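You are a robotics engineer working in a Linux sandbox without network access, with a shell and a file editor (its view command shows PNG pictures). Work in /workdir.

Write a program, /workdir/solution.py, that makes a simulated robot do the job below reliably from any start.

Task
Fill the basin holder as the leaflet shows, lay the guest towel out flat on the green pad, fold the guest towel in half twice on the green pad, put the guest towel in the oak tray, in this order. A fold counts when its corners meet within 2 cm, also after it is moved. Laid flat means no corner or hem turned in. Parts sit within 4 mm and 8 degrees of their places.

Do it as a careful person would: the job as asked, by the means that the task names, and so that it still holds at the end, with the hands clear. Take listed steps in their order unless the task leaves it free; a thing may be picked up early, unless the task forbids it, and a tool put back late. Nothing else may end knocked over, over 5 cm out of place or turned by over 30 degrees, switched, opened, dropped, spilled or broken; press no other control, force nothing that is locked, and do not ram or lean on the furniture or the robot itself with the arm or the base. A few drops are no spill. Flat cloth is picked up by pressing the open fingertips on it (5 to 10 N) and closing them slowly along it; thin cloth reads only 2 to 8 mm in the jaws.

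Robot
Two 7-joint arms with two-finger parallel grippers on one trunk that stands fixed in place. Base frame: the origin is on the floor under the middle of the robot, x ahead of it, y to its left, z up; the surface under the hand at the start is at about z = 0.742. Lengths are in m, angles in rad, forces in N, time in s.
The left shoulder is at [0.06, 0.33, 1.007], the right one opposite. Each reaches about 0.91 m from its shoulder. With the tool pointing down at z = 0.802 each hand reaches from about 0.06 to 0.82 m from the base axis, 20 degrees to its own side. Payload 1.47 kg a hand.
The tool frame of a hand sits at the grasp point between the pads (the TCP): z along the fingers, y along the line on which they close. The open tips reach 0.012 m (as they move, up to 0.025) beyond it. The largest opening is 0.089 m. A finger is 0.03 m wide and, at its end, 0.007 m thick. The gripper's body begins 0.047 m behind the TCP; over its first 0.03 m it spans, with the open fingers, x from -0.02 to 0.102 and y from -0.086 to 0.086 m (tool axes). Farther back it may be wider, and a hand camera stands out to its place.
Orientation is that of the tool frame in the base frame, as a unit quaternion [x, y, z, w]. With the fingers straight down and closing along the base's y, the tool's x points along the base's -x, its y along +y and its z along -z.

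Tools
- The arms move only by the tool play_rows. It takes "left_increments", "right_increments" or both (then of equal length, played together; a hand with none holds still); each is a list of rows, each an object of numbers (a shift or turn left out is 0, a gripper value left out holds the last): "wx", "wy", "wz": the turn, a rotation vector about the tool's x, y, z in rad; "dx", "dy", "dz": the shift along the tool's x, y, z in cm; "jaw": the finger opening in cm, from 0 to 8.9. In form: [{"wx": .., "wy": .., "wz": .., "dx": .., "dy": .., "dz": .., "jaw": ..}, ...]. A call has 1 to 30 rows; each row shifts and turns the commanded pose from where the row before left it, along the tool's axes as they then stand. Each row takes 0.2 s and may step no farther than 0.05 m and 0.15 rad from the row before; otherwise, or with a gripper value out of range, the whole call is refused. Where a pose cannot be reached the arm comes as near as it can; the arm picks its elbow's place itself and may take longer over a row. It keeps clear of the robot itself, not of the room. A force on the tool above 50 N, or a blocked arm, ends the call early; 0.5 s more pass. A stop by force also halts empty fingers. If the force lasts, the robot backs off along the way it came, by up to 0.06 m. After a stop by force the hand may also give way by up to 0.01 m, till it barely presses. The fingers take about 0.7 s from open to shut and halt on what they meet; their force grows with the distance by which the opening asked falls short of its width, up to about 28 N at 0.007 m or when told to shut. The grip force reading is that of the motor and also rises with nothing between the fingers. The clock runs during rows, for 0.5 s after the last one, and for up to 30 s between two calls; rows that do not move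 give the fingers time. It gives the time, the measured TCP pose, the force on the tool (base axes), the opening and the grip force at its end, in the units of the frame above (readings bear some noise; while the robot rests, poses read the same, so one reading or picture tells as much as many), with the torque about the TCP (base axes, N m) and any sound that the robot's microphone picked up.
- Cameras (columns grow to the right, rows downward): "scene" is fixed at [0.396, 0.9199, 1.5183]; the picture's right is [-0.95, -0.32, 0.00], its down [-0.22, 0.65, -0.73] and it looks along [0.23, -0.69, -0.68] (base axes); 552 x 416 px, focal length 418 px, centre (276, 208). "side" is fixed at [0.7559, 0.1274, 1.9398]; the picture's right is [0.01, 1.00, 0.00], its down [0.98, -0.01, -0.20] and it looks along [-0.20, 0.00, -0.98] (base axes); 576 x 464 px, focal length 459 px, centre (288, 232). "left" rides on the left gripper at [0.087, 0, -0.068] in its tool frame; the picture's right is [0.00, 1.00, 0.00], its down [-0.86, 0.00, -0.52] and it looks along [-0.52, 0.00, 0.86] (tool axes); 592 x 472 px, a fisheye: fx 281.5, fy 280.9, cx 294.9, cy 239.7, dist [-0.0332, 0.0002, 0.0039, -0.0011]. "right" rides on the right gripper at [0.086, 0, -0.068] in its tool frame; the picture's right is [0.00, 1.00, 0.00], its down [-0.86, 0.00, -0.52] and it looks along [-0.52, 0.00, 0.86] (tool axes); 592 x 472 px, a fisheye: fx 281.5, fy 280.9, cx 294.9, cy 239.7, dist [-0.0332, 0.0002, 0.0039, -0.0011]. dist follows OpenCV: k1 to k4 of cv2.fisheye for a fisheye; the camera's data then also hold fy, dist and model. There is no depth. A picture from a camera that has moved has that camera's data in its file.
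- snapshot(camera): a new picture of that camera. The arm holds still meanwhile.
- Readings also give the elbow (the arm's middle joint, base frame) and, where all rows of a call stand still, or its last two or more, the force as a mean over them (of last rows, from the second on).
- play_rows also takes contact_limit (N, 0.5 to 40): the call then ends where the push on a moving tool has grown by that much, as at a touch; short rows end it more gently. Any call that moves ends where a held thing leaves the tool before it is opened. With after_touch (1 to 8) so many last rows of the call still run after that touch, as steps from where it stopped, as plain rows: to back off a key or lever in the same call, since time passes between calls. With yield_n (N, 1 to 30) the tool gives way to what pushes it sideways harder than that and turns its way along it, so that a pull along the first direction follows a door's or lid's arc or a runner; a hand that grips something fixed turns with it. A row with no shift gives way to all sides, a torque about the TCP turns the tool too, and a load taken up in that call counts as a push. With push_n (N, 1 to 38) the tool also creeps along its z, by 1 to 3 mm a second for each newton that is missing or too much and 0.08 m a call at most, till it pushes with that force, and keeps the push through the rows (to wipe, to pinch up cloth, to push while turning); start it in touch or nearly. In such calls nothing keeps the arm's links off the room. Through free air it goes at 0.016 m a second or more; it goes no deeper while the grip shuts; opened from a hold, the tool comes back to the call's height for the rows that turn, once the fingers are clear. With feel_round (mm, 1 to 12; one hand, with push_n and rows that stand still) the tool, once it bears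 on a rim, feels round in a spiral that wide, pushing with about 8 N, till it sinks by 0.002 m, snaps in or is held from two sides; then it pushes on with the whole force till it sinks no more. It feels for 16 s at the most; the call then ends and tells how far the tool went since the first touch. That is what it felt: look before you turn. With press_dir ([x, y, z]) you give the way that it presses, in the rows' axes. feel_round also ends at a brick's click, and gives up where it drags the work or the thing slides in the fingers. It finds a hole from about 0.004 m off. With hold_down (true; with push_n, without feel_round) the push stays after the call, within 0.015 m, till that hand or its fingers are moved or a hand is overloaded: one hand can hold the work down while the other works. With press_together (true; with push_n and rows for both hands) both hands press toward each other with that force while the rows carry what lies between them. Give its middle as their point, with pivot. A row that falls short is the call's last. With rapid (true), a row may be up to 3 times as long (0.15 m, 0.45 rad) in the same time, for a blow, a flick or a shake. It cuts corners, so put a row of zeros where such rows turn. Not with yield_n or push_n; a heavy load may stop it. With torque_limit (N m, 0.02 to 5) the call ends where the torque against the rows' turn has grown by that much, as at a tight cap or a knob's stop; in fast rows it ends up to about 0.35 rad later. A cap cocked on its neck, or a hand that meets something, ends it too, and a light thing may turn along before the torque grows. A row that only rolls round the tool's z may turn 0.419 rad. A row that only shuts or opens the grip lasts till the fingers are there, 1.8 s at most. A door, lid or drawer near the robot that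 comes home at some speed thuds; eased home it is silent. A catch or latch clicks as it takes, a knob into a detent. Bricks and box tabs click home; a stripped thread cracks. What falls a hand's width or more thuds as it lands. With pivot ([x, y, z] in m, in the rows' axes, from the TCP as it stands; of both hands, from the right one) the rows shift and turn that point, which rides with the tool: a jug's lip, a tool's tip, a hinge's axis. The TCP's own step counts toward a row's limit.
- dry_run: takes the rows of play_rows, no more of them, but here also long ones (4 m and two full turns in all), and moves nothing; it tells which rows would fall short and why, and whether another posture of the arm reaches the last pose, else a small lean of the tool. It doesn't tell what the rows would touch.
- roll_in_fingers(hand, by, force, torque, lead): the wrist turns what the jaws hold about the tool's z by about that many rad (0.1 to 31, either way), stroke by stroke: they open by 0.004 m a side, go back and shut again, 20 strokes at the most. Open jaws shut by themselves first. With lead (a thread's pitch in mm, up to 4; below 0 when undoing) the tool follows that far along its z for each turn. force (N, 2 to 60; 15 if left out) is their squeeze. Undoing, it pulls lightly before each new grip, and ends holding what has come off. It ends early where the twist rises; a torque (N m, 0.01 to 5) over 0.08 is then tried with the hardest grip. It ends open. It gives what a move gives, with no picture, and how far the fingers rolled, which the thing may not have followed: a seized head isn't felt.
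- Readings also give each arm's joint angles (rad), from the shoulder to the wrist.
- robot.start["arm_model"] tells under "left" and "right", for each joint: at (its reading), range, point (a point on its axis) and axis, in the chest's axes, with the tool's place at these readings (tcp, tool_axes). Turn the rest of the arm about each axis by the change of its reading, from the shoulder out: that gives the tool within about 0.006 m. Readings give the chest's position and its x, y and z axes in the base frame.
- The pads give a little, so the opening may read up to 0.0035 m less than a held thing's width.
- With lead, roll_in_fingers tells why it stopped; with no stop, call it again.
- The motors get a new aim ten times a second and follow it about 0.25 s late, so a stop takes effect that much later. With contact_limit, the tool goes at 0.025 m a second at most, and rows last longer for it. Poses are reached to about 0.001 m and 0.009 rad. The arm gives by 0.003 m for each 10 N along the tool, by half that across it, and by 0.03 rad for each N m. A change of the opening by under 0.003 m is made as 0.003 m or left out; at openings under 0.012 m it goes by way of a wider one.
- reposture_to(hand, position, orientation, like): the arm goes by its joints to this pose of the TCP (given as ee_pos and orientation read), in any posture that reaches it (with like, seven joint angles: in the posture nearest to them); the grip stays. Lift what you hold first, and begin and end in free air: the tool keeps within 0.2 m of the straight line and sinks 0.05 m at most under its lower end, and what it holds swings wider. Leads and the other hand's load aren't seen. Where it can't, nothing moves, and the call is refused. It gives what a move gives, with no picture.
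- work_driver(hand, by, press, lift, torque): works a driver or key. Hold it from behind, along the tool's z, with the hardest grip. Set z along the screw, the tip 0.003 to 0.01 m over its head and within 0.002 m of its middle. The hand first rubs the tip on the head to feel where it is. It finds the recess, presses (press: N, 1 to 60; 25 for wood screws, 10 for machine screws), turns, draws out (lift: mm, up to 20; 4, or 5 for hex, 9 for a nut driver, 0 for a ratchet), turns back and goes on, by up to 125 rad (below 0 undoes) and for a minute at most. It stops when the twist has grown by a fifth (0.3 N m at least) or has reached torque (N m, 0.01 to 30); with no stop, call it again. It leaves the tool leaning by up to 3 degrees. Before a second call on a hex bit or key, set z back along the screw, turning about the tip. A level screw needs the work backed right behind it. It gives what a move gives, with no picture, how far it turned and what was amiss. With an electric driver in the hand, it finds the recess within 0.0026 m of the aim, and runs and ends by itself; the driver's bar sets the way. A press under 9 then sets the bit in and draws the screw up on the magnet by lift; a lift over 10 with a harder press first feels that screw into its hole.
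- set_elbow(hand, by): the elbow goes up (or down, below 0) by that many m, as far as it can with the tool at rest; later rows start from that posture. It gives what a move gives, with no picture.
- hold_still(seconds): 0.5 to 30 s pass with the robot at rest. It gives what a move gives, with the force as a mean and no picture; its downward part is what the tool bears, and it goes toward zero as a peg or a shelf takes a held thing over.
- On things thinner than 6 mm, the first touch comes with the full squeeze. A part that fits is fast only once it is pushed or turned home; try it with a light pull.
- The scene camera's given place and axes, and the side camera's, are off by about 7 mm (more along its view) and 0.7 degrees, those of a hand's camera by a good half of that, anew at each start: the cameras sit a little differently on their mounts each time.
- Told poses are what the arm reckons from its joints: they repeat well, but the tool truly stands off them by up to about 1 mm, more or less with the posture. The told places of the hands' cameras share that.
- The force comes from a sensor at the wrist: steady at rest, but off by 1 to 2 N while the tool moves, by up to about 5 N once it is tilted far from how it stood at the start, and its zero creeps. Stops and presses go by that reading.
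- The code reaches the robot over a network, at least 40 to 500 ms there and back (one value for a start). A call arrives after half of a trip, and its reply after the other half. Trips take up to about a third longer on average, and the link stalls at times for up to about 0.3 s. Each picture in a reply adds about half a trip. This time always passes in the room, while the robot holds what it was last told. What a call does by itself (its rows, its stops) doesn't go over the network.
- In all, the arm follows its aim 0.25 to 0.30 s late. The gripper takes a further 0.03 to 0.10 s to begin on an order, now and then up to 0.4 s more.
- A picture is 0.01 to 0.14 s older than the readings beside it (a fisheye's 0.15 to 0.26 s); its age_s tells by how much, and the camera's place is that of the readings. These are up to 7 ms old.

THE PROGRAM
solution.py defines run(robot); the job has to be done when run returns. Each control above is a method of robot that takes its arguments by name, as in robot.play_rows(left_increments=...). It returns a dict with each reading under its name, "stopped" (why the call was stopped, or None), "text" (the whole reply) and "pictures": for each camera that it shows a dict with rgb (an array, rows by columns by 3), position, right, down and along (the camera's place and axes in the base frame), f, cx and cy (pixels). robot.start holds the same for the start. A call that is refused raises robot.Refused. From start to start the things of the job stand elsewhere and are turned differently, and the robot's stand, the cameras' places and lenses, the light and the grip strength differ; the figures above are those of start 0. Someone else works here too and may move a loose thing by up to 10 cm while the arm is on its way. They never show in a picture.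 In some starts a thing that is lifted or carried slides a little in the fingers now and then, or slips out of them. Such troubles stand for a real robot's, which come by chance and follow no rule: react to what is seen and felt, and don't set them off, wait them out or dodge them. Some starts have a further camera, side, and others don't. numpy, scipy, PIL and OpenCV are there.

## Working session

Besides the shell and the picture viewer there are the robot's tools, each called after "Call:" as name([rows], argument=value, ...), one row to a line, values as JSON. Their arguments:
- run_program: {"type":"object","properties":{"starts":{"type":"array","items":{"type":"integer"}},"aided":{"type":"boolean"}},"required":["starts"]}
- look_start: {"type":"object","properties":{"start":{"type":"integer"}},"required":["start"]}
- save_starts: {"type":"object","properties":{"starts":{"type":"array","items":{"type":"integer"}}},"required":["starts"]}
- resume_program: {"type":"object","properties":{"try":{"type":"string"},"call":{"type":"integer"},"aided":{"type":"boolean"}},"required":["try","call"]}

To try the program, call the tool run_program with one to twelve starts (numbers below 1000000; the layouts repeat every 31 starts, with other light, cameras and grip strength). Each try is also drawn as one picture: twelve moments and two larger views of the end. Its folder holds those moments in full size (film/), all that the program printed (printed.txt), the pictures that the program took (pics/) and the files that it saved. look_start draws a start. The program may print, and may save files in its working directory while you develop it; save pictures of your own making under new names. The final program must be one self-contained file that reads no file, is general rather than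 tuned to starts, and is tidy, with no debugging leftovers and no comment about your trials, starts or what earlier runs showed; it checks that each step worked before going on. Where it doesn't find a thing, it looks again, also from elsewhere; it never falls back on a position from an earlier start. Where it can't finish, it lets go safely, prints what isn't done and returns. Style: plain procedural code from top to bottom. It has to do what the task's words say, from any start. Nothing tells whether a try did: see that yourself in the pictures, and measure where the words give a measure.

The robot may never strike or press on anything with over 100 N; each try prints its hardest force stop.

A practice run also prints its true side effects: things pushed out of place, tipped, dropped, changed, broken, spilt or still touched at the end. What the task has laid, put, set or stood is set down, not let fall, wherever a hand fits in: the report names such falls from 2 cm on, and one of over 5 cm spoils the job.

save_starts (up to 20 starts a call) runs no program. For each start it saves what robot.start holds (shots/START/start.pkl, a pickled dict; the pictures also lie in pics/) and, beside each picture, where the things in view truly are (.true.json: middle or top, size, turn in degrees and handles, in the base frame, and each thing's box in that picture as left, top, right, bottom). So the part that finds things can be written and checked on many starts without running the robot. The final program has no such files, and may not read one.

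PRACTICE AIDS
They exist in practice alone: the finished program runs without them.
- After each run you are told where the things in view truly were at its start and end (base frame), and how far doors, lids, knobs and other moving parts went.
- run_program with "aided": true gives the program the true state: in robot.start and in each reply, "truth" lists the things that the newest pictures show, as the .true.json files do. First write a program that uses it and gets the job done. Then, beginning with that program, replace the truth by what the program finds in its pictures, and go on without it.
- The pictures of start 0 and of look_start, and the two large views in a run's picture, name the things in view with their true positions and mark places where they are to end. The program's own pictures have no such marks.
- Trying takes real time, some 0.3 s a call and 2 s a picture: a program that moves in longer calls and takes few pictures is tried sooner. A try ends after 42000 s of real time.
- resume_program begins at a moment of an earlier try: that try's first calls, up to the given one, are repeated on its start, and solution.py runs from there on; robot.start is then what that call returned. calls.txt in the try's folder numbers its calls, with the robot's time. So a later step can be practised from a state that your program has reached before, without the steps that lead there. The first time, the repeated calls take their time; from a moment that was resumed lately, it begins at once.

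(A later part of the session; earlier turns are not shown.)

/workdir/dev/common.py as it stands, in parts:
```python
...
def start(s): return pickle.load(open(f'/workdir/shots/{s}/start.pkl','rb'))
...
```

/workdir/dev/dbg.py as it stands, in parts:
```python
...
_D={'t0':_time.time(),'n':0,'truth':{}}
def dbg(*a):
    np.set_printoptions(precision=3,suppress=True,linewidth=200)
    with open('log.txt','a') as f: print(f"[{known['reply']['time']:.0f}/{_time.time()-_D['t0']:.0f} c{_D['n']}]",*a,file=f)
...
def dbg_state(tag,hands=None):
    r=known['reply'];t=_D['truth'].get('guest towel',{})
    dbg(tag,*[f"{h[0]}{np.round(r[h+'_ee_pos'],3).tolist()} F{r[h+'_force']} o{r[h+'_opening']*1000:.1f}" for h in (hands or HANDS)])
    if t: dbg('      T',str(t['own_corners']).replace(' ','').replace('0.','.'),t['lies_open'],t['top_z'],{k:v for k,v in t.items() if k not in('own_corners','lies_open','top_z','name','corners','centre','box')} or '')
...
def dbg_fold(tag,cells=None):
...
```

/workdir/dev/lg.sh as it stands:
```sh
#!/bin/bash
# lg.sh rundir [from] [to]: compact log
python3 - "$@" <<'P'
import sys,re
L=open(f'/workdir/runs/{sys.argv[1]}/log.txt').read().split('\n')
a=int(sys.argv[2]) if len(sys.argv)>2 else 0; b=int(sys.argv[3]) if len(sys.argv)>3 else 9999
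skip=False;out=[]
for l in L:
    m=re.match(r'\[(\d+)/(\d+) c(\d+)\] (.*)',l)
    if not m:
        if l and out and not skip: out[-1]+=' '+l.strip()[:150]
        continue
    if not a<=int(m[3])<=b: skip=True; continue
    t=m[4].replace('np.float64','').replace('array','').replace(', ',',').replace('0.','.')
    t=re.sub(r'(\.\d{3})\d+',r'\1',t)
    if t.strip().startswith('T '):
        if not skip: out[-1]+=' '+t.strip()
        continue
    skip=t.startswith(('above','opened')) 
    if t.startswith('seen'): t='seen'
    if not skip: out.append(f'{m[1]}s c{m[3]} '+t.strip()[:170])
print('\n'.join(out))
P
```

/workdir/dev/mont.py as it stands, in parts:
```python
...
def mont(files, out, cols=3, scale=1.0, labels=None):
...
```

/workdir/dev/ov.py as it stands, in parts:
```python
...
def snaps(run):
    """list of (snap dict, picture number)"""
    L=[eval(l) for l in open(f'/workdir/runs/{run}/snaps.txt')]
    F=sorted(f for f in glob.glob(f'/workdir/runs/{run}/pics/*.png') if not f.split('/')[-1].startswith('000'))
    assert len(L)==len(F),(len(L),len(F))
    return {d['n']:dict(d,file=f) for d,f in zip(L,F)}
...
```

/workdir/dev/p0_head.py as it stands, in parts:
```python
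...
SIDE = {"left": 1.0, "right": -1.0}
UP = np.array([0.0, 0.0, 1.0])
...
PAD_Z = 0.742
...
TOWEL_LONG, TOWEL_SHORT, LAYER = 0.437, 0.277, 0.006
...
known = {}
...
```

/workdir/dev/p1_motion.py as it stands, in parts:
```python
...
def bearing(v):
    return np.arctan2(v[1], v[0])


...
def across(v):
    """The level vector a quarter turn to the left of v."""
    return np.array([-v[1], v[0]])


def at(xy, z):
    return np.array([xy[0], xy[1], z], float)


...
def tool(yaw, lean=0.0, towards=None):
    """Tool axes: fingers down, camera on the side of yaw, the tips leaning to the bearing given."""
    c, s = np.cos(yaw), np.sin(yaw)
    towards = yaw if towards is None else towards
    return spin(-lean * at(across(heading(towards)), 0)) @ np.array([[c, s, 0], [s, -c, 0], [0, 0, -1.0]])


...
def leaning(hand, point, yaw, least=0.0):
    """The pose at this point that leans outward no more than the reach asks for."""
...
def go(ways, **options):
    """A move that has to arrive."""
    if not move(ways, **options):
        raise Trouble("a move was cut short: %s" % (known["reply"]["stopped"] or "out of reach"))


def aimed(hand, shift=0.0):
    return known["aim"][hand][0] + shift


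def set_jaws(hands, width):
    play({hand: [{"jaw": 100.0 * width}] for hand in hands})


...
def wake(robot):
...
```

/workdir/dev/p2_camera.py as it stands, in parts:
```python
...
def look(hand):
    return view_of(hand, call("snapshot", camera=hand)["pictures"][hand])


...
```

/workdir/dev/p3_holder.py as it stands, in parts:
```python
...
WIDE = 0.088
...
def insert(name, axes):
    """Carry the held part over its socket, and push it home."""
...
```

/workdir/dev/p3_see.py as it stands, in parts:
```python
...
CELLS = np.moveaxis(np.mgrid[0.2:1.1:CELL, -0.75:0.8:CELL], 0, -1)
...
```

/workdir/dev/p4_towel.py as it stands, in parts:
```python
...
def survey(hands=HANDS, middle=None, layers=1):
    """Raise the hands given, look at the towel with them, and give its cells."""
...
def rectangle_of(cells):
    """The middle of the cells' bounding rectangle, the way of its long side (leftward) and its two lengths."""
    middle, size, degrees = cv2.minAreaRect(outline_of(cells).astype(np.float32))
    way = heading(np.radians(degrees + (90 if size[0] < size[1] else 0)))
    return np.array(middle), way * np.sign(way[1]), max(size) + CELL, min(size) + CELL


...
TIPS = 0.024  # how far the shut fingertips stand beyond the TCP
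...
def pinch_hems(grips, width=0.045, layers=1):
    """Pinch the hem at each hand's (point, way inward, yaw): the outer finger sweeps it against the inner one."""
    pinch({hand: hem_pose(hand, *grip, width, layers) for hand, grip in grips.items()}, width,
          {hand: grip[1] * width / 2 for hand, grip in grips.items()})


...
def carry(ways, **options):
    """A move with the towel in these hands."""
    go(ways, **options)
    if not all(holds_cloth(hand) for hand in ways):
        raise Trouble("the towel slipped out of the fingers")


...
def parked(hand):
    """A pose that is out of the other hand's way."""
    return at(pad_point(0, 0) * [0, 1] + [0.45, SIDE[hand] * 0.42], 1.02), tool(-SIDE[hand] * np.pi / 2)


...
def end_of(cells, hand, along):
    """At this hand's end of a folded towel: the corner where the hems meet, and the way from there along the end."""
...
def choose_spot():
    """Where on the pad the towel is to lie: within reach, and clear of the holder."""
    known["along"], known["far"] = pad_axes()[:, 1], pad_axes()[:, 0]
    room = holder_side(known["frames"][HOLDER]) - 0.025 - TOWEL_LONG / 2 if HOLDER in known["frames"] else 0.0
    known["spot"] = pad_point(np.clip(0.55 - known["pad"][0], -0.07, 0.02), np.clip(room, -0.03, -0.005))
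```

```bash
cd /workdir; ls runs/019_start16/film runs/019_start16/pics | grep -v json | tr '\n' ' '; echo; dev/lg.sh 019_start16 85 120; dev/lg.sh 019_start3 126 150; cat dev/mont.py
```

```text
runs/019_start16/film: 00_0s.png 01_18s.png 02_31s.png 03_54s.png 04_81s.png 05_92s.png 06_109s.png 07_123s.png 08_148s.png 09_178s.png 10_199s.png 11_227s.png  runs/019_start16/pics: 000_left.png 000_right.png 000_scene.png 000_side.png 005_left.png 006_right.png 009_left.png 010_right.png 014_left.png 016_left.png 019_left.png 023_right.png 026_right.png 028_left.png 029_right.png 041_left.png 056_left.png 073_left.png 074_right.png 093_left.png 094_right.png 107_left.png 108_right.png 116_left.png 125_left.png 126_right.png 136_right.png 144_right.png 
169s c85 seen T [[.419,.208,.747],[.416,.216,.755],[.417,-.216,.758],[.419,-.224,.75]] .52 .765
169s c85 == fold1 rect [.487,-.005] .005 .448 .145 pair [-3,8,8] pair [-2,8,8] open .52 top .765
178s c88 shut r[.472,-.186,.771] F[.2,-4.7,5.4] o8.3 T [[.419,.208,.747],[.417,.216,.755],[.422,-.194,.779],[.44,-.213,.745]] .49 .784
182s c92 seen T [[.418,.131,.747],[.416,.139,.755],[.42,-.178,.971],[.435,-.211,.938]] .39 .971
182s c92 tail [.414 .14 ] [ .997 -.076]
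188s c94 over r[.471,.084,.796] F[-.2,-.6,-.2] o7.2 T [[.418,.131,.746],[.415,.139,.754],[.419,.098,.804],[.433,.059,.771]] .27 .805
196s c101 seen T [[.418,.131,.745],[.415,.139,.75],[.418,.13,.757],[.418,.124,.763]] .27 .78
196s c101 == fold2 rect [.48,.028] .000 .223 .146 MAX 15 rel [[-3,8],[0,-1],[0,-7]] open .27 top .78
209s c105 shut r[.471,.096,.778] F[.2,4.7,5.3] o15.7 T [[.426,.108,.749],[.425,.114,.754],[.422,.102,.787],[.431,.088,.801]] .24 .801
216s c109 track oak tray [-.003 -.     .   ] .72
219s c110 laid r[.595,-.378,.802] F[-.6,-.4,.5] o13.6 T [[.619,-.334,.77],[.624,-.337,.784],[.596,-.326,.812],[.578,-.329,.812]] .23 .814
227s c116 seen T [[.648,-.324,.749],[.662,-.329,.751],[.643,-.328,.761],[.63,-.323,.767]] .27 .783
227s c116 == tray rect [.54,-.387] 1.511 .226 .144 MAX 32 rel [[14,-5],[-5,-4],[-18,1]] open .27 top .783
272s c126 seen T [[.429,.16,.764],[.435,.17,.757],[.432,.174,.751],[.428,.167,.747]] .27 .783
272s c126 == fold2 rect [.493,.06] -.022 .216 .143 MAX 14 rel [[4,7],[7,3],[1,-7]] open .27 top .783
284s c130 shut r[.49,.124,.78] F[-.5,1.9,4.8] o8.9 T [[.446,.149,.775],[.462,.15,.757],[.438,.17,.751],[.432,.164,.75]] .26 .789
291s c134 track oak tray [.    .001 .   ] .58
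291s c134 locate oak tray (([ .587,-.345, .74 ]),np.False_) [((.96),0),((.75),0),((.71),0)]
293s c136 track oak tray [-. -.  .] .91
296s c137 laid r[.641,-.329,.8] F[.2,.7,.3] o8.4 T [[.658,-.272,.807],[.674,-.294,.775],[.432,-.033,.752],[.426,-.039,.751]] .38 .808
306s c144 seen T [[.678,-.273,.755],[.692,-.278,.749],[.432,-.033,.752],[.426,-.039,.751]] .41 .798
306s c144 == tray rect [.547,-.22] .508 .406 .177 pair [6,6,1] pair [-14,5,6] open .41 top .798
import sys, cv2, numpy as np
def mont(files, out, cols=3, scale=1.0, labels=None):
    ims=[]
    for i,f in enumerate(files):
        im=cv2.imread(f) if isinstance(f,str) else f
        if im is None: im=np.zeros((100,100,3),np.uint8)
        im=cv2.resize(im,None,fx=scale,fy=scale,interpolation=cv2.INTER_AREA if scale<1 else cv2.INTER_CUBIC)
        lab=labels[i] if labels else (f[-34:] if isinstance(f,str) else str(i))
        cv2.putText(im,str(lab),(4,14),0,0.45,(0,0,255),1)
        ims.append(im)
    h=max(i.shape[0] for i in ims); w=max(i.shape[1] for i in ims)
    rows=(len(ims)+cols-1)//cols
    M=np.zeros((rows*h,cols*w,3),np.uint8)
    for k,im in enumerate(ims):
        M[k//cols*h:k//cols*h+im.shape[0],k%cols*w:k%cols*w+im.shape[1]]=im
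    cv2.imwrite(out,M)
if __name__=='__main__':
    mont(sys.argv[4:],sys.argv[1],int(sys.argv[2]),float(sys.argv[3]))
```

```bash
cd /workdir
cat > dev/mkres.py <<'E'
# mkres.py run call -> dev/res.py
import sys,re
run,n=sys.argv[1],int(sys.argv[2])
v=eval(re.findall(r'calibrated (\[[^\]]*\])',open(f'/workdir/runs/{run}/log.txt').read())[0])
sn=[d for d in map(eval,open(f'/workdir/runs/{run}/snaps.txt')) if d['n']<=n][-1]
import pickle
st=pickle.load(open(f'/workdir/shots/{int(run.split("start")[1])%31}/start.pkl','rb'))
open('/workdir/dev/res.py','w').write(f'''
def resume(robot):
    robot.start.setdefault("arm_model",{st['arm_model']!r}); robot.start.setdefault("chest position",{list(st['chest position'])!r}); robot.start.setdefault("chest axes",{[list(a) for a in st['chest axes']]!r})
    wake(robot); v=np.array({v!r})/1000
    known.update(pad=v[:3],mount=dict(left=v[3:9],right=v[9:15]),frames={{k:(np.array(a),np.array(b)) for k,(a,b) in {sn['frames']!r}.items()}},seated={sn['seated']!r},table=np.ones(CELLS.shape[:2],bool))
    if "truth" in robot.start: _D['truth'].update({{t['name']:t for t in robot.start['truth']}})
    choose_spot()

''')
E
python3 dev/mkres.py 019_start16 101; sed -n 99,103p runs/019_start16/calls.txt | cut -c1-100
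cat > dev/e12.py <<'E'
def watch(xy):
    go({'left':[(np.array([xy[0]-0.11,xy[1]+0.0,0.80]),tool(np.pi,0.45,0.0))]},jaw=WIDE,rest=2); look('left')
def test_carry(cells,end='left',width=.055,margin=.004,fc=.055,dz=.008,pics=True,slow=False):
    _, along, long, short = rectangle_of(cells)
    s=SIDE[end]; way=s*along
    corner, edge = end_of(cells, end, along)
    point=corner+fc*edge+margin*way
    go({'left':[parked('left')]})
    pinch_hems({"right": (point, -s*across(edge), bearing(edge))}, width, 4)
    z0=aimed('right')[2]-.02; p0=aimed('right')[:2]; yaw=bearing(edge)
    if pics: go({'left':[(np.array([corner[0]-.1,corner[1]+.05,.95]),tool(np.pi-.6))]}); watch(corner-.03*way); go({'left':[aimed('left',np.array([0,0,.1]))]}); go({'left':[parked('left')]})
    carry({"right": [(aimed("right", at(-0.08 * way, 0.1)), tool(yaw)), aimed("right", at(-0.1 * way, 0.2))]}, speed=0.15)
    hold=p0+(known['spot']-rectangle_of(cells)[0])@along*along
    carry({"right": [leaning("right", at(hold - 0.19 * way, PAD_Z + TIPS + 0.2), yaw)]}, speed=0.15, rest=3)
    dbg_state('hang',['right'])
    z = PAD_Z + TIPS + 4 * LAYER
    carry({"right": [leaning("right", at(hold - 0.03 * way, z + 0.027+dz), yaw), leaning("right", at(hold, z + dz), yaw)]}, speed=0.12)
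    dbg_state("laid", ["right"])
    if pics: go({'left':[(np.array([corner[0]-.1,hold[1]+.05,.95]),tool(np.pi-.6))]}); watch([corner[0],hold[1]]); go({'left':[aimed('left',np.array([0,0,.1]))]}); go({'left':[parked('left')]})
    set_jaws(["right"], 0.03)
    go({"right": [aimed("right", at(0.026 * way, 0))]}, jaw=0.085, speed=0.05)
    go({"right": [aimed("right", 0.06 * UP)]}, speed=0.1)
def peek(cells):
    corner,edge=end_of(cells,'left',rectangle_of(cells)[1])
    go({'right':[parked('right')],'left':[(np.array([corner[0]-.1,corner[1]+.05,.95]),tool(np.pi-.6))]}); watch(corner); go({'left':[aimed('left',np.array([0,0,.1]))]})
def run(robot):
    resume(robot)
    try:
        cells=survey(layers=4); dbg_fold('before',cells)
        for v in VARIANTS:
            if v.get('pics',True): peek(cells)
            test_carry(cells,**v)
            cells=survey(layers=4); dbg_fold(str(v),cells)
        peek(cells)
    except Trouble as e: dbg('FAILED',e); print('FAILED',e)
E
cat > dev/b12.sh <<'E'
#!/bin/bash
cd /workdir; echo "VARIANTS=$1" > dev/var.py
dev/build.sh dev/p1_motion.py dev/p2_camera.py dev/p3_see.py dev/p3_holder.py dev/p4_towel.py dev/res.py dev/var.py dev/${2:-e12}.py
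E
chmod +x dev/b12.sh; dev/b12.sh "[dict(end='right'),dict(end='right',pics=False)]"
```

```text
99 195.9 s play_rows
100 196.0 s snapshot
101 196.1 s snapshot
102 198.8 s play_rows
103 202.1 s play_rows
1758 solution.py
```

Call:
resume_program(try="019_start16", call=101, aided=true)

```text
start 16: the program ran to its end; ended at 304 s after 53 calls; force stops 0; side effects: none; picture: runs/020_start16/film.png
truly, at the start (base frame, m): basin holder middle [0.487, 0.376, 0.755], turned 169.0 degrees; toothbrush tube middle [0.742, 0.298, 0.79], turned -118.0 degrees; tooth beaker middle [0.516, 0.526, 0.783], turned 95.0 degrees; mouthwash bottle middle [0.663, 0.332, 0.782], turned -37.0 degrees; hand cream bottle middle [0.7, 0.453, 0.782], turned -178.0 degrees; wrapped soap middle [0.732, 0.384, 0.762], turned 84.0 degrees; guest towel middle [0.595, -0.053, 0.765], its own corners [[0.478, -0.033, 0.745], [0.563, -0.124, 0.745], [0.707, -0.17, 0.745], [0.496, -0.054, 0.779]], 26% lying open; green pad top [0.578, 0.0, 0.742], turned -90.0 degrees; towel tray top [0.538, -0.39, 0.746], turned -90.0 degrees; oak tray middle [0.538, -0.39, 0.754], turned -90.0 degrees
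truly, at the end (base frame, m): basin holder middle [0.487, 0.376, 0.755], turned 169.0 degrees; toothbrush tube middle [0.742, 0.298, 0.79], turned -118.0 degrees; tooth beaker middle [0.516, 0.526, 0.783], turned 95.0 degrees; mouthwash bottle middle [0.663, 0.332, 0.782], turned -37.0 degrees; hand cream bottle middle [0.7, 0.453, 0.782], turned -178.0 degrees; wrapped soap middle [0.732, 0.384, 0.762], turned 84.0 degrees; guest towel middle [0.471, -0.009, 0.757], its own corners [[0.393, 0.083, 0.752], [0.398, 0.088, 0.751], [0.409, 0.084, 0.767], [0.407, 0.082, 0.777]], 27% lying open; green pad top [0.578, 0.0, 0.742], turned -90.0 degrees; towel tray top [0.538, -0.39, 0.746], turned -90.0 degrees; oak tray middle [0.538, -0.39, 0.754], turned -90.0 degrees
```

```bash
cd /workdir; dev/lg.sh 020_start16 | grep -v track; ls runs/020_start16/pics/*.png | xargs -n1 basename | tr '\n' ' '
```

```text
197s c3 seen T [[.418,.131,.745],[.415,.139,.75],[.418,.13,.757],[.418,.124,.763]] .27 .78
197s c3 == before rect [.48,.028] -.013 .224 .144 MAX 15 rel [[-3,8],[0,-1],[0,-7]] open .27 top .78
227s c12 shut r[.47,-.043,.782] F[1.1,-2.1,6.8] o1.9 T [[.418,.131,.745],[.415,.139,.75],[.418,.13,.757],[.418,.124,.763]] .23 .798
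243s c20 hang r[.471,.115,.962] F[.2,-.5,-.8] o1.4 T [[.403,.112,.747],[.408,.121,.746],[.41,.123,.766],[.407,.127,.781]] .08 .978
246s c21 laid r[.467,-.076,.795] F[.1,.5,-.2] o1.4 T [[.398,.092,.745],[.411,.104,.75],[.412,.089,.757],[.409,.084,.762]] .23 .811
268s c34 seen T [[.398,.091,.745],[.411,.103,.75],[.412,.089,.757],[.408,.084,.762]] .27 .78
268s c34 == {'end': 'right'} rect [.479,-.012] .027 .220 .144 MAX 19 rel [[13,12],[14,-2],[10,-7]] open .27 top .78
280s c38 shut r[.462,-.08,.78] F[1.9,-2.3,6.2] o1.9 T [[.398,.091,.745],[.41,.103,.75],[.412,.089,.757],[.408,.084,.762]] .24 .794
285s c41 hang r[.456,.114,.963] F[.3,-.4,-1.0] o1.9 T [[.397,.099,.747],[.405,.101,.746],[.415,.106,.767],[.414,.117,.778]] .09 .977
288s c42 laid r[.46,-.077,.796] F[.0,.0,-.1] o1.9 T [[.392,.082,.753],[.398,.087,.752],[.408,.083,.767],[.406,.081,.777]] .23 .81
296s c49 seen T [[.393,.083,.752],[.398,.088,.751],[.409,.084,.767],[.407,.082,.777]] .27 .781
296s c49 == {'end': 'right','pics': False} rect [.476,-.009] .089 .221 .151 MAX 16 rel [[-5,-5],[11,-4],[9,-6]] open .27 top .781
127_right.png 129_left.png 130_right.png 136_left.png 146_left.png 156_left.png 166_left.png 167_right.png 183_left.png 184_right.png 187_left.png 
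```

```bash
cd /workdir; cd runs/020_start16/pics; python3 /workdir/dev/mont.py /workdir/v/a.png 2 1.0 136_left.png 146_left.png 156_left.png 187_left.png
```

```text
(no output)
```

View /workdir/v/a.png

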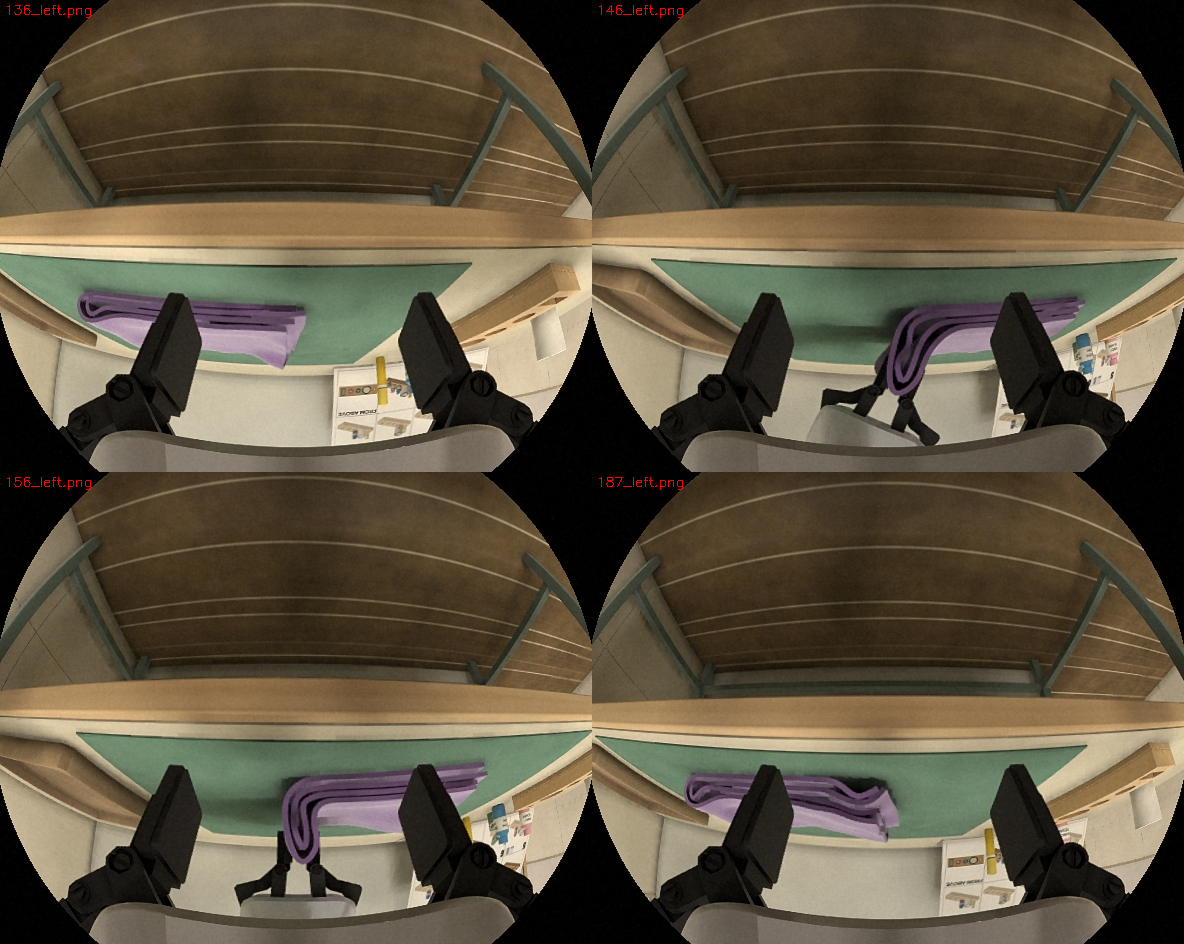

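```bash
cd /workdir; python3 - <<'E'
s=open('dev/e12.py').read()
s=s.replace("pics=True,slow=False)","pics=False,hang=.2,drag=.19)").replace("v.get('pics',True)","v.get('pics')")
s=s.replace('aimed("right", at(-0.1 * way, 0.2))]','aimed("right", at(-0.1*way*hang/.2, hang))]')
s=s.replace('at(hold - 0.19 * way, PAD_Z + TIPS + 0.2), yaw)]}, speed=0.15, rest=3)','at(hold - drag * way, PAD_Z + TIPS + hang+.03), yaw)]}, speed=0.15, rest=3)')
s=s.replace('''    carry({"right": [leaning("right", at(hold - 0.03 * way''','''    carry({"right": [leaning("right", at(hold - drag*way, PAD_Z + TIPS + hang), yaw),leaning("right", at(hold - 0.03 * way''')
s=s.replace("        peek(cells)\n    except","    except")
open('dev/e12.py','w').write(s)
E
dev/b12.sh "[dict(end='right',hang=.235,drag=.25)]*3"
```

```text
1757 solution.py
```

Call:
resume_program(try="019_start16", call=101, aided=true)

```text
start 16: the program ran to its end; ended at 286 s after 48 calls; force stops 0; side effects: none; picture: runs/021_start16/film.png
truly, at the start (base frame, m): basin holder middle [0.487, 0.376, 0.755], turned 169.0 degrees; toothbrush tube middle [0.742, 0.298, 0.79], turned -118.0 degrees; tooth beaker middle [0.516, 0.526, 0.783], turned 95.0 degrees; mouthwash bottle middle [0.663, 0.332, 0.782], turned -37.0 degrees; hand cream bottle middle [0.7, 0.453, 0.782], turned -178.0 degrees; wrapped soap middle [0.732, 0.384, 0.762], turned 84.0 degrees; guest towel middle [0.595, -0.053, 0.765], its own corners [[0.478, -0.033, 0.745], [0.563, -0.124, 0.745], [0.707, -0.17, 0.745], [0.496, -0.054, 0.779]], 26% lying open; green pad top [0.578, 0.0, 0.742], turned -90.0 degrees; towel tray top [0.538, -0.39, 0.746], turned -90.0 degrees; oak tray middle [0.538, -0.39, 0.754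], turned -90.0 degrees
truly, at the end (base frame, m): basin holder middle [0.487, 0.376, 0.755], turned 169.0 degrees; toothbrush tube middle [0.742, 0.298, 0.79], turned -118.0 degrees; tooth beaker middle [0.516, 0.526, 0.783], turned 95.0 degrees; mouthwash bottle middle [0.663, 0.332, 0.782], turned -37.0 degrees; hand cream bottle middle [0.7, 0.453, 0.782], turned -178.0 degrees; wrapped soap middle [0.732, 0.384, 0.762], turned 84.0 degrees; guest towel middle [0.469, -0.011, 0.754], its own corners [[0.391, 0.083, 0.745], [0.396, 0.092, 0.745], [0.392, 0.077, 0.757], [0.39, 0.068, 0.763]], 26% lying open; green pad top [0.578, 0.0, 0.742], turned -90.0 degrees; towel tray top [0.538, -0.39, 0.746], turned -90.0 degrees; oak tray middle [0.538, -0.39, 0.754], turned -90.0 degrees
```

```bash
cd /workdir; dev/lg.sh 021_start16 | grep -v "seen\|track"; dev/b12.sh "[dict(end='right',hang=.22,drag=.235,width=.08)]*3"
```

```text
197s c3 == before rect [.484,.026] -.052 .225 .145 MAX 15 rel [[-3,8],[0,-1],[0,-7]] open .27 top .78
209s c7 shut r[.468,-.043,.781] F[1.4,-1.5,5.9] o1.4 T [[.418,.131,.745],[.415,.139,.75],[.418,.13,.757],[.418,.124,.763]] .23 .795
214s c10 hang r[.48,.179,1.027] F[.2,.0,-.9] o9.9 T [[.434,.188,.803],[.435,.194,.804],[.434,.199,.827],[.43,.204,.844]] .08 1.037
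218s c11 laid r[.464,-.072,.795] F[.3,.4,-.1] o9.9 T [[.418,.103,.745],[.419,.111,.751],[.409,.094,.755],[.406,.086,.762]] .23 .807
227s c18 == {'end': 'right','hang': .235,'drag': .25} rect [.48,-.004] .011 .222 .148 MAX 28 rel [[1,8],[-9,-9],[-12,-17]] open .27 top .781
238s c22 shut r[.464,-.076,.781] F[1.6,-1.9,6.0] o1.9 T [[.418,.103,.745],[.419,.111,.751],[.409,.094,.755],[.406,.086,.762]] .24 .795
244s c25 hang r[.46,.172,1.028] F[.4,-.3,-.6] o1.9 T [[.41,.185,.809],[.42,.187,.809],[.414,.187,.832],[.41,.193,.847]] .08 1.042
248s c26 laid r[.462,-.078,.795] F[.2,.4,-.2] o1.9 T [[.412,.085,.749],[.41,.092,.75],[.403,.083,.769],[.4,.075,.772]] .22 .809
256s c33 == {'end': 'right','hang': .235,'drag': .25} rect [.475,-.011] .076 .219 .147 MAX 18 rel [[-2,7],[-9,-1],[-12,-9]] open .26 top .788
268s c37 shut r[.465,-.08,.781] F[1.9,-2.5,6.3] o1.9 T [[.412,.086,.746],[.411,.093,.746],[.403,.085,.765],[.4,.078,.768]] .23 .795
273s c40 hang r[.446,.169,1.028] F[.3,-.5,-.7] o1.9 T [[.382,.161,.809],[.393,.167,.811],[.395,.177,.831],[.39,.184,.847]] .08 1.041
277s c41 laid r[.464,-.081,.795] F[.1,.3,-.3] o1.9 T [[.391,.083,.745],[.396,.092,.746],[.392,.076,.757],[.39,.068,.763]] .23 .808
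286s c48 == {'end': 'right','hang': .235,'drag': .25} rect [.47,-.013] .127 .223 .144 MAX 24 rel [[5,9],[1,-6],[-1,-15]] open .26 top .782
1757 solution.py
```

Call:
resume_program(try="019_start16", call=101, aided=true)

```text
start 16: the program ran to its end; ended at 292 s after 48 calls; force stops 0; side effects: none; picture: runs/022_start16/film.png
truly, at the start (base frame, m): basin holder middle [0.487, 0.376, 0.755], turned 169.0 degrees; toothbrush tube middle [0.742, 0.298, 0.79], turned -118.0 degrees; tooth beaker middle [0.516, 0.526, 0.783], turned 95.0 degrees; mouthwash bottle middle [0.663, 0.332, 0.782], turned -37.0 degrees; hand cream bottle middle [0.7, 0.453, 0.782], turned -178.0 degrees; wrapped soap middle [0.732, 0.384, 0.762], turned 84.0 degrees; guest towel middle [0.595, -0.053, 0.765], its own corners [[0.478, -0.033, 0.745], [0.563, -0.124, 0.745], [0.707, -0.17, 0.745], [0.496, -0.054, 0.779]], 26% lying open; green pad top [0.578, 0.0, 0.742], turned -90.0 degrees; towel tray top [0.538, -0.39, 0.746], turned -90.0 degrees; oak tray middle [0.538, -0.39, 0.754], turned -90.0 degrees
truly, at the end (base frame, m): basin holder middle [0.487, 0.376, 0.755], turned 169.0 degrees; toothbrush tube middle [0.742, 0.298, 0.79], turned -118.0 degrees; tooth beaker middle [0.516, 0.526, 0.783], turned 95.0 degrees; mouthwash bottle middle [0.663, 0.332, 0.782], turned -37.0 degrees; hand cream bottle middle [0.7, 0.453, 0.782], turned -178.0 degrees; wrapped soap middle [0.732, 0.384, 0.762], turned 84.0 degrees; guest towel middle [0.485, 0.007, 0.757], its own corners [[0.437, 0.119, 0.745], [0.446, 0.129, 0.752], [0.445, 0.116, 0.757], [0.431, 0.103, 0.763]], 25% lying open; green pad top [0.578, 0.0, 0.742], turned -90.0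 degrees; towel tray top [0.538, -0.39, 0.746], turned -90.0 degrees; oak tray middle [0.538, -0.39, 0.754], turned -90.0 degrees
```

```bash
cd /workdir; dev/lg.sh 022_start16 | grep -v "seen\|track"
```

```text
197s c3 == before rect [.484,.026] -.052 .225 .145 MAX 15 rel [[-3,8],[0,-1],[0,-7]] open .27 top .78
211s c7 shut r[.47,-.017,.784] F[2.6,-3.4,6.5] o15.7 T [[.418,.131,.745],[.415,.139,.75],[.418,.13,.757],[.418,.123,.763]] .2 .804
216s c10 hang r[.478,.189,1.013] F[.3,-.4,-.7] o14.4 T [[.434,.188,.822],[.443,.193,.816],[.453,.199,.829],[.44,.202,.851]] .08 1.034
219s c11 laid r[.466,-.043,.794] F[.2,.8,1.4] o14.4 T [[.426,.098,.745],[.431,.115,.75],[.438,.108,.756],[.424,.09,.762]] .21 .814
228s c18 == {'end': 'right','hang': .22,'drag': .235,'width': .08} rect [.486,.0] -.094 .223 .142 MAX 25 rel [[5,17],[12,9],[-2,-8]] open .25 top .788
241s c22 shut r[.465,-.042,.782] F[-.3,-4.7,6.2] o18.4 T [[.426,.099,.745],[.431,.116,.75],[.438,.108,.756],[.424,.091,.763]] .21 .805
247s c25 hang r[.486,.195,1.014] F[.3,-.2,-.6] o16.0 T [[.448,.194,.823],[.464,.203,.819],[.471,.207,.835],[.457,.216,.857]] .08 1.04
251s c26 laid r[.465,-.04,.796] F[-.1,1.0,1.0] o16.0 T [[.432,.111,.745],[.439,.103,.765],[.447,.109,.767],[.429,.092,.767]] .2 .82
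260s c33 == {'end': 'right','hang': .22,'drag': .235,'width': .08} rect [.485,.0] -.146 .218 .142 MAX 24 rel [[8,-6],[15,0],[-3,-17]] open .25 top .789
274s c37 shut r[.468,-.036,.779] F[-1.1,-5.2,6.4] o18.4 T [[.432,.111,.745],[.44,.106,.764],[.447,.112,.765],[.429,.093,.765]] .2 .804
279s c40 hang r[.501,.201,1.015] F[.4,.0,-.6] o16.3 T [[.456,.187,.826],[.471,.22,.826],[.473,.222,.843],[.462,.232,.865]] .08 1.042
283s c41 laid r[.467,-.03,.796] F[.0,.8,.2] o16.3 T [[.437,.119,.745],[.446,.129,.752],[.445,.115,.757],[.432,.103,.762]] .2 .822
291s c48 == {'end': 'right','hang': .22,'drag': .235,'width': .08} rect [.485,.005] -.189 .222 .145 MAX 30 rel [[9,10],[8,-3],[-6,-16]] open .25 top .789
```

```bash
cd /workdir; dev/b12.sh "[dict(end='left',hang=.2,drag=.2,pics=True,dz=-.006),dict(end='left',hang=.2,drag=.2,dz=-.006)]"
```

```text
1757 solution.py
```

Call:
resume_program(try="019_start16", call=101, aided=true)

```text
start 16: the program ran to its end; ended at 239 s after 15 calls; force stops 0; side effects: guest towel is still touched; picture: runs/023_start16/film.png
truly, at the start (base frame, m): basin holder middle [0.487, 0.376, 0.755], turned 169.0 degrees; toothbrush tube middle [0.742, 0.298, 0.79], turned -118.0 degrees; tooth beaker middle [0.516, 0.526, 0.783], turned 95.0 degrees; mouthwash bottle middle [0.663, 0.332, 0.782], turned -37.0 degrees; hand cream bottle middle [0.7, 0.453, 0.782], turned -178.0 degrees; wrapped soap middle [0.732, 0.384, 0.762], turned 84.0 degrees; guest towel middle [0.595, -0.053, 0.765], its own corners [[0.478, -0.033, 0.745], [0.563, -0.124, 0.745], [0.707, -0.17, 0.745], [0.496, -0.054, 0.779]], 26% lying open; green pad top [0.578, 0.0, 0.742], turned -90.0 degrees; towel tray top [0.538, -0.39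, 0.746], turned -90.0 degrees; oak tray middle [0.538, -0.39, 0.754], turned -90.0 degrees
truly, at the end (base frame, m): basin holder middle [0.487, 0.376, 0.755], turned 169.0 degrees; toothbrush tube middle [0.742, 0.298, 0.79], turned -118.0 degrees; tooth beaker middle [0.516, 0.526, 0.783], turned 95.0 degrees; mouthwash bottle middle [0.663, 0.332, 0.782], turned -37.0 degrees; hand cream bottle middle [0.7, 0.453, 0.782], turned -178.0 degrees; wrapped soap middle [0.732, 0.384, 0.762], turned 84.0 degrees; guest towel middle [0.48, 0.02, 0.761], its own corners [[0.42, 0.105, 0.767], [0.421, 0.111, 0.778], [0.423, 0.093, 0.811], [0.428, 0.08, 0.814]], 23% lying open; green pad top [0.578, 0.0, 0.742], turned -90.0 degrees; towel tray top [0.538, -0.39, 0.746], turned -90.0 degrees
FAILED a move was cut short: out of reach
```

```bash
cd /workdir; dev/lg.sh 023_start16 | grep -v "seen\|track"; cd runs/023_start16/pics; ls *.png | tr '\n' ' '
```

```text
197s c3 == before rect [.484,.026] -.052 .225 .145 MAX 15 rel [[-3,8],[0,-1],[0,-7]] open .27 top .78
227s c12 shut r[.476,.097,.779] F[.6,4.1,6.2] o15.7 T [[.423,.112,.754],[.423,.117,.764],[.424,.097,.798],[.43,.084,.801]] .24 .801
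239s c15 ! play_rows left hand out of reach,approached as far as the arm can: row 16 (row 16: the arm would meet the other arm; short by .002 m and .07 rad)
239s c15 FAILED a move was cut short: out of reach
128_right.png 130_left.png 131_right.png 136_left.png 
```

```bash
cd /workdir; python3 - <<'E'
import sys; sys.path.insert(0,'dev')
import cv2,numpy as np
from mont import mont
ims=[]
for f,box in (('020_start16/pics/136_left.png',(220,270,340,380)),('020_start16/pics/187_left.png',(220,270,340,380))):
    im=cv2.imread('runs/'+f)[box[1]:box[3],box[0]:box[2]][::-1,::-1]
    ims.append(cv2.resize(im,None,fx=4,fy=4,interpolation=cv2.INTER_CUBIC))
import glob
for s in (16,13):
    f=sorted(glob.glob(f'runs/019_start{s}/pics/*_right.png'))[-1]
    ims.append(cv2.imread(f)[:440,56:536])
mont(ims,'v/a.png',2,1)
E
```

```text
(no output)
```

View /workdir/v/a.png

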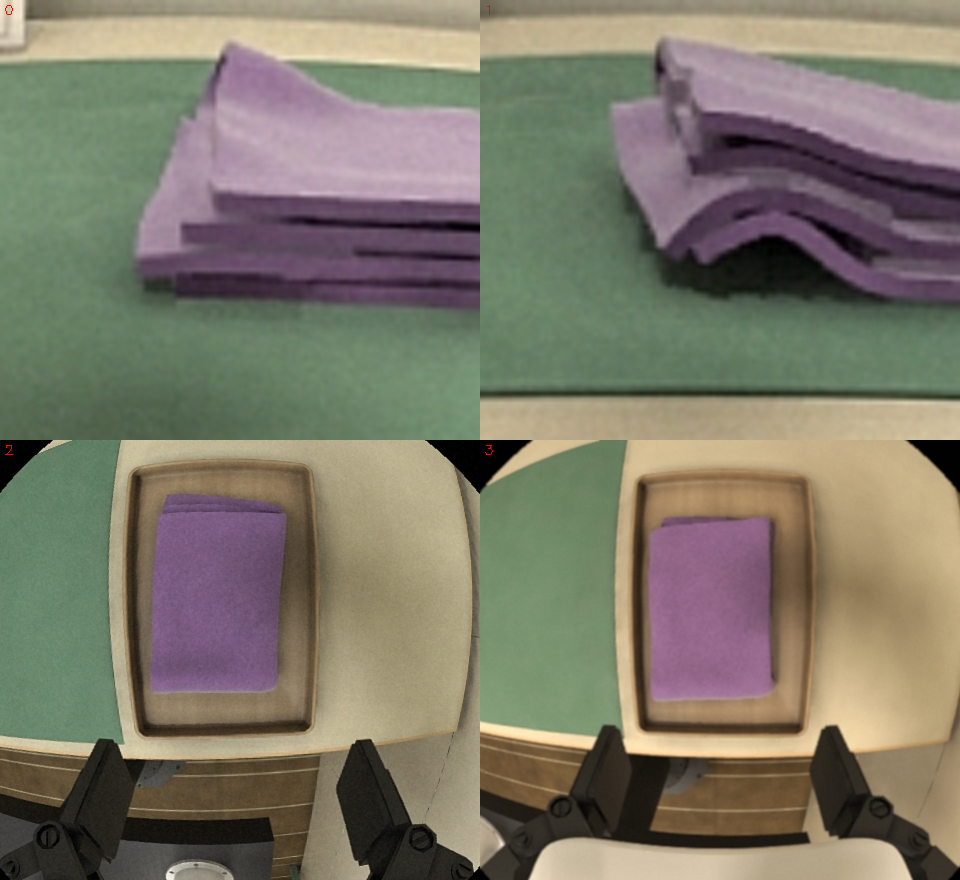

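```bash
cd /workdir
for s in 1 3 8; do dev/lg.sh 019_start$s 22 41 | grep -v "^.*seen T.*xx" | cut -c1-210; echo; done; dev/lg.sh 019_start16 22 41 | cut -c1-210; ls runs/019_start1/*map.png | xargs -n1 basename | tr '\n' ' '
```

```text
45s c23 seen T [[.511,-.042,.745],[.615,-.096,.745],[.759,-.117,.745],[.531,-.035,.787]] .26 .795
45s c23 long edge .25 None
48s c24 tip [ .759 -.121] 1.15 [ .746 -.105  .783] .021
58s c27 shut r[.744,-.101,.773] F[-5.3,2.0,6.9] o6.5 T [[.511,-.042,.745],[.614,-.095,.745],[.742,-.108,.745],[.536,-.041,.788]] .27 .794
69s c32 seen T [[.589,.065,.745],[.576,-.08,.745],[.568,-.379,.887],[.549,-.291,.775]] .43 .909
69s c32 tip [.591 .07 ] 1.32 [.596 .058 .783] .013
80s c35 shut l[.598,.053,.772] F[.3,-2.7,7.3] o.0 T [[.588,.065,.744],[.576,-.08,.745],[.568,-.379,.887],[.549,-.291,.775]] .4 .909
81s c36 MISSED ['left']
88s c39 shut l[.595,.058,.772] F[.7,-2.6,7.2] o.0 T [[.587,.066,.743],[.576,-.08,.745],[.568,-.379,.887],[.549,-.291,.774]] .38 .909
89s c40 MISSED ['left']
89s c40 TROUBLE a pinch caught no cloth

44s c23 seen T [[.483,-.06,.745],[.587,-.071,.749],[.727,-.05,.749],[.512,-.042,.802]] .26 .802
44s c23 long edge .25 None
47s c24 tip [ .729 -.052] 1.34 [ .712 -.048  .783] .017
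61s c27 shut r[.712,-.044,.771] F[-2.6,2.1,6.5] o4.3 T [[.483,-.06,.745],[.587,-.07,.749],[.712,-.046,.747],[.512,-.042,.802]] .26 .802
73s c32 seen T [[.532,.088,.745],[.645,.005,.747],[.522,-.328,.889],[.49,-.106,.77]] .41 .899
73s c32 tip [.53  .095] 2.1 [.518 .054 .783] .043
87s c35 shut l[.519,.054,.77] F[-1.6,1.0,7.3] o.0 T [[.532,.087,.745],[.646,.005,.747],[.522,-.328,.889],[.491,-.108,.769]] .41 .899
88s c36 ! play_rows stopped in row 2 (left hand): the held thing left the tool; the commanded pose is now the measured one
88s c36 MISSED ['left']
98s c39 shut l[.52,.053,.77] F[-.9,-.4,6.8] o.0 T [[.533,.089,.745],[.646,.004,.747],[.522,-.328,.889],[.492,-.111,.767]] .41 .899
99s c40 ! play_rows stopped in row 2 (left hand): the held thing left the tool; the commanded pose is now the measured one
99s c40 MISSED ['left']
99s c40 TROUBLE a pinch caught no cloth

49s c23 seen T [[.4,-.196,.745],[.505,-.213,.749],[.654,-.215,.745],[.421,-.173,.798]] .27 .799
49s c23 long edge .25 None
52s c24 tip [ .655 -.215] 1.47 [ .642 -.208  .783] .015
66s c27 shut r[.641,-.205,.77] F[-2.9,3.2,6.9] o4.9 T [[.4,-.196,.745],[.505,-.213,.749],[.64,-.205,.751],[.421,-.173,.798]] .27 .799
79s c32 seen T [[.482,-.031,.747],[.638,-.147,.745],[.516,-.476,.897],[.473,-.256,.769]] .41 .899
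79s c32 tip [ .477 -.024] 1.15 [ .478 -.044  .783] .02
95s c35 shut l[.479,-.05,.772] F[.4,-5.1,7.0] o4.6 T [[.481,-.046,.744],[.638,-.147,.745],[.516,-.476,.897],[.476,-.247,.782]] .41 .899
97s c36 ! play_rows stopped in row 2 (left hand): the held thing left the tool; the commanded pose is now the measured one
97s c36 MISSED ['left']
109s c39 shut l[.479,-.049,.771] F[.6,-4.7,7.1] o3.0 T [[.477,-.044,.744],[.638,-.148,.745],[.516,-.476,.897],[.476,-.245,.788]] .41 .899
110s c40 ! play_rows stopped in row 2 (left hand): the held thing left the tool; the commanded pose is now the measured one
110s c40 MISSED ['left']
110s c40 TROUBLE a pinch caught no cloth

42s c23 seen T [[.478,-.033,.745],[.563,-.124,.745],[.707,-.17,.745],[.496,-.054,.779]] .26 .799
42s c23 long edge .25 None
45s c24 tip [ .702 -.169] 1.13 [ .662 -.148  .783] .045
54s c27 shut r[.665,-.149,.77] F[.8,-.9,7.0] o6.7 T [[.477,-.033,.745],[.563,-.123,.748],[.684,-.161,.744],[.504,-.069,.782]] .25 .797
66s c32 seen T [[.544,.014,.745],[.528,-.129,.745],[.513,-.381,.866],[.53,-.259,.743]] .44 .921
66s c32 tip [.543 .015] 1.58 [.546 .002 .783] .014
81s c35 shut l[.544,-.004,.769] F[1.6,-5.7,7.1] o7.7 T [[.549,-.001,.745],[.528,-.129,.745],[.513,-.381,.866],[.53,-.259,.743]] .42 .921
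87s c38 ! play_rows stopped in row 6 (right hand): the force on the tool changed by as much as was asked; the commanded pose now lies on the row's line,as far along as t
87s c38 taut l[.739,.157,1.029] F[.0,-2.8,-.6] o2.9 r[.739,-.296,1.03] F[-.4,2.4,-.7] o6.4 T [[.75,.157,1.008],[.745,-.009,.81],[.741,-.299,.982],[.764,-.199,.846]] .14 1.04
90s c39 laid .453 of .452 l[.429,.154,.81] F[.9,-1.9,-.3] o2.9 r[.431,-.297,.81] F[.1,2.2,-.4] o6.4 T [[.435,.154,.785],[.619,.009,.749],[.424,-.299,.762],[.576,-.199,.745]] .46 .816
d023_map.png d032_map.png d048_map.png d057_map.png d068_map.png d083_map.png d087_map.png d091_map.png d095_map.png d099_map.png d103_map.png d107_map.png d111_map.png 
```

```bash
cd /workdir; python3 - <<'E'
import sys,glob; sys.path.insert(0,'dev')
import cv2
from mont import mont
F=[];L=[]
for s,n in ((1,6),(8,8),(3,5),(19,5)):
    f=sorted(glob.glob(f'runs/019_start{s}/d*_map.png'))[:n]
    F+=[cv2.imread(x)[:,70:430] for x in f]; L+=[f'{s}:'+x[-12:-8] for x in f]
mont(F,'v/a.png',6,0.55,L)
E
dev/lg.sh 019_start1 41 84 | cut -c1-200 | grep -v "^.* ! play"
```

```text
101s c48 seen T [[.587,.067,.745],[.576,-.08,.745],[.517,-.089,.767],[.536,-.275,.781]] .35 .803
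101s c48 long edge .25 None
103s c49 tip [ .45  -.261] 2.04 [ .494 -.248  .783] .046
118s c52 shut r[.497,-.247,.776] F[2.1,.4,7.0] o9.6 T [[.587,.067,.745],[.576,-.08,.745],[.516,-.09,.767],[.539,-.28,.773]] .32 .816
130s c57 seen T [[.633,-.094,.745],[.5,-.007,.745],[.493,-.371,.759],[.615,-.346,.886]] .39 .911
130s c57 tip [ .498 -.005] 1.54 [ .528 -.046  .783] .051
146s c60 shut l[.53,-.047,.77] F[-.4,.4,7.0] o7.5 T [[.633,-.094,.744],[.512,-.026,.745],[.493,-.371,.759],[.615,-.345,.886]] .39 .911
152s c63 taut l[.796,.144,1.029] F[.5,-2.8,-.2] o6.8 r[.797,-.246,1.029] F[-.6,3.3,-.6] o8.3 T [[.847,.076,.837],[.818,.151,.982],[.777,-.199,.855],[.843,-.213,1.02]] .27 1.032
156s c64 laid .390 of .414 l[.488,.142,.812] F[.4,-3.1,-.2] o6.8 r[.489,-.245,.811] F[-.7,3.6,-.1] o8.3 T [[.673,.062,.75],[.487,.154,.76],[.572,-.203,.745],[.528,-.214,.783]] .5 .807
162s c68 seen T [[.673,.063,.749],[.414,.149,.732],[.572,-.203,.745],[.529,-.215,.782]] .56 .806
162s c68 side [.674 .063] 1.62
170s c71 shut l[.631,.062,.769] F[4.5,-2.2,5.3] o6.5 T [[.639,.079,.745],[.414,.149,.733],[.572,-.203,.745],[.529,-.215,.782]] .54 .806
176s c74 taut l[.82,.183,1.029] F[.7,-2.1,.0] o4.4 r[.823,-.176,1.036] F[-.7,2.4,-.6] o8.3 T [[.834,.2,1.008],[.845,.146,.77],[.775,-.191,.859],[.868,-.14,1.038]] .14 1.043
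179s c75 laid .359 of .379 l[.512,.18,.783] F[1.0,-2.8,.4] o4.4 r[.514,-.174,.785] F[1.8,2.9,1.4] o8.3 T [[.514,.199,.76],[.746,.138,.747],[.602,-.191,.745],[.564,-.144,.773]] .6 .781
191s c83 seen T [[.482,.195,.759],[.746,.138,.747],[.602,-.191,.745],[.571,-.165,.793]] .68 .793
191s c83 long edge .57 (1,[([ .619,-.213]),([.743,.118])])
191s c83 TROUBLE the towel is out of reach
```

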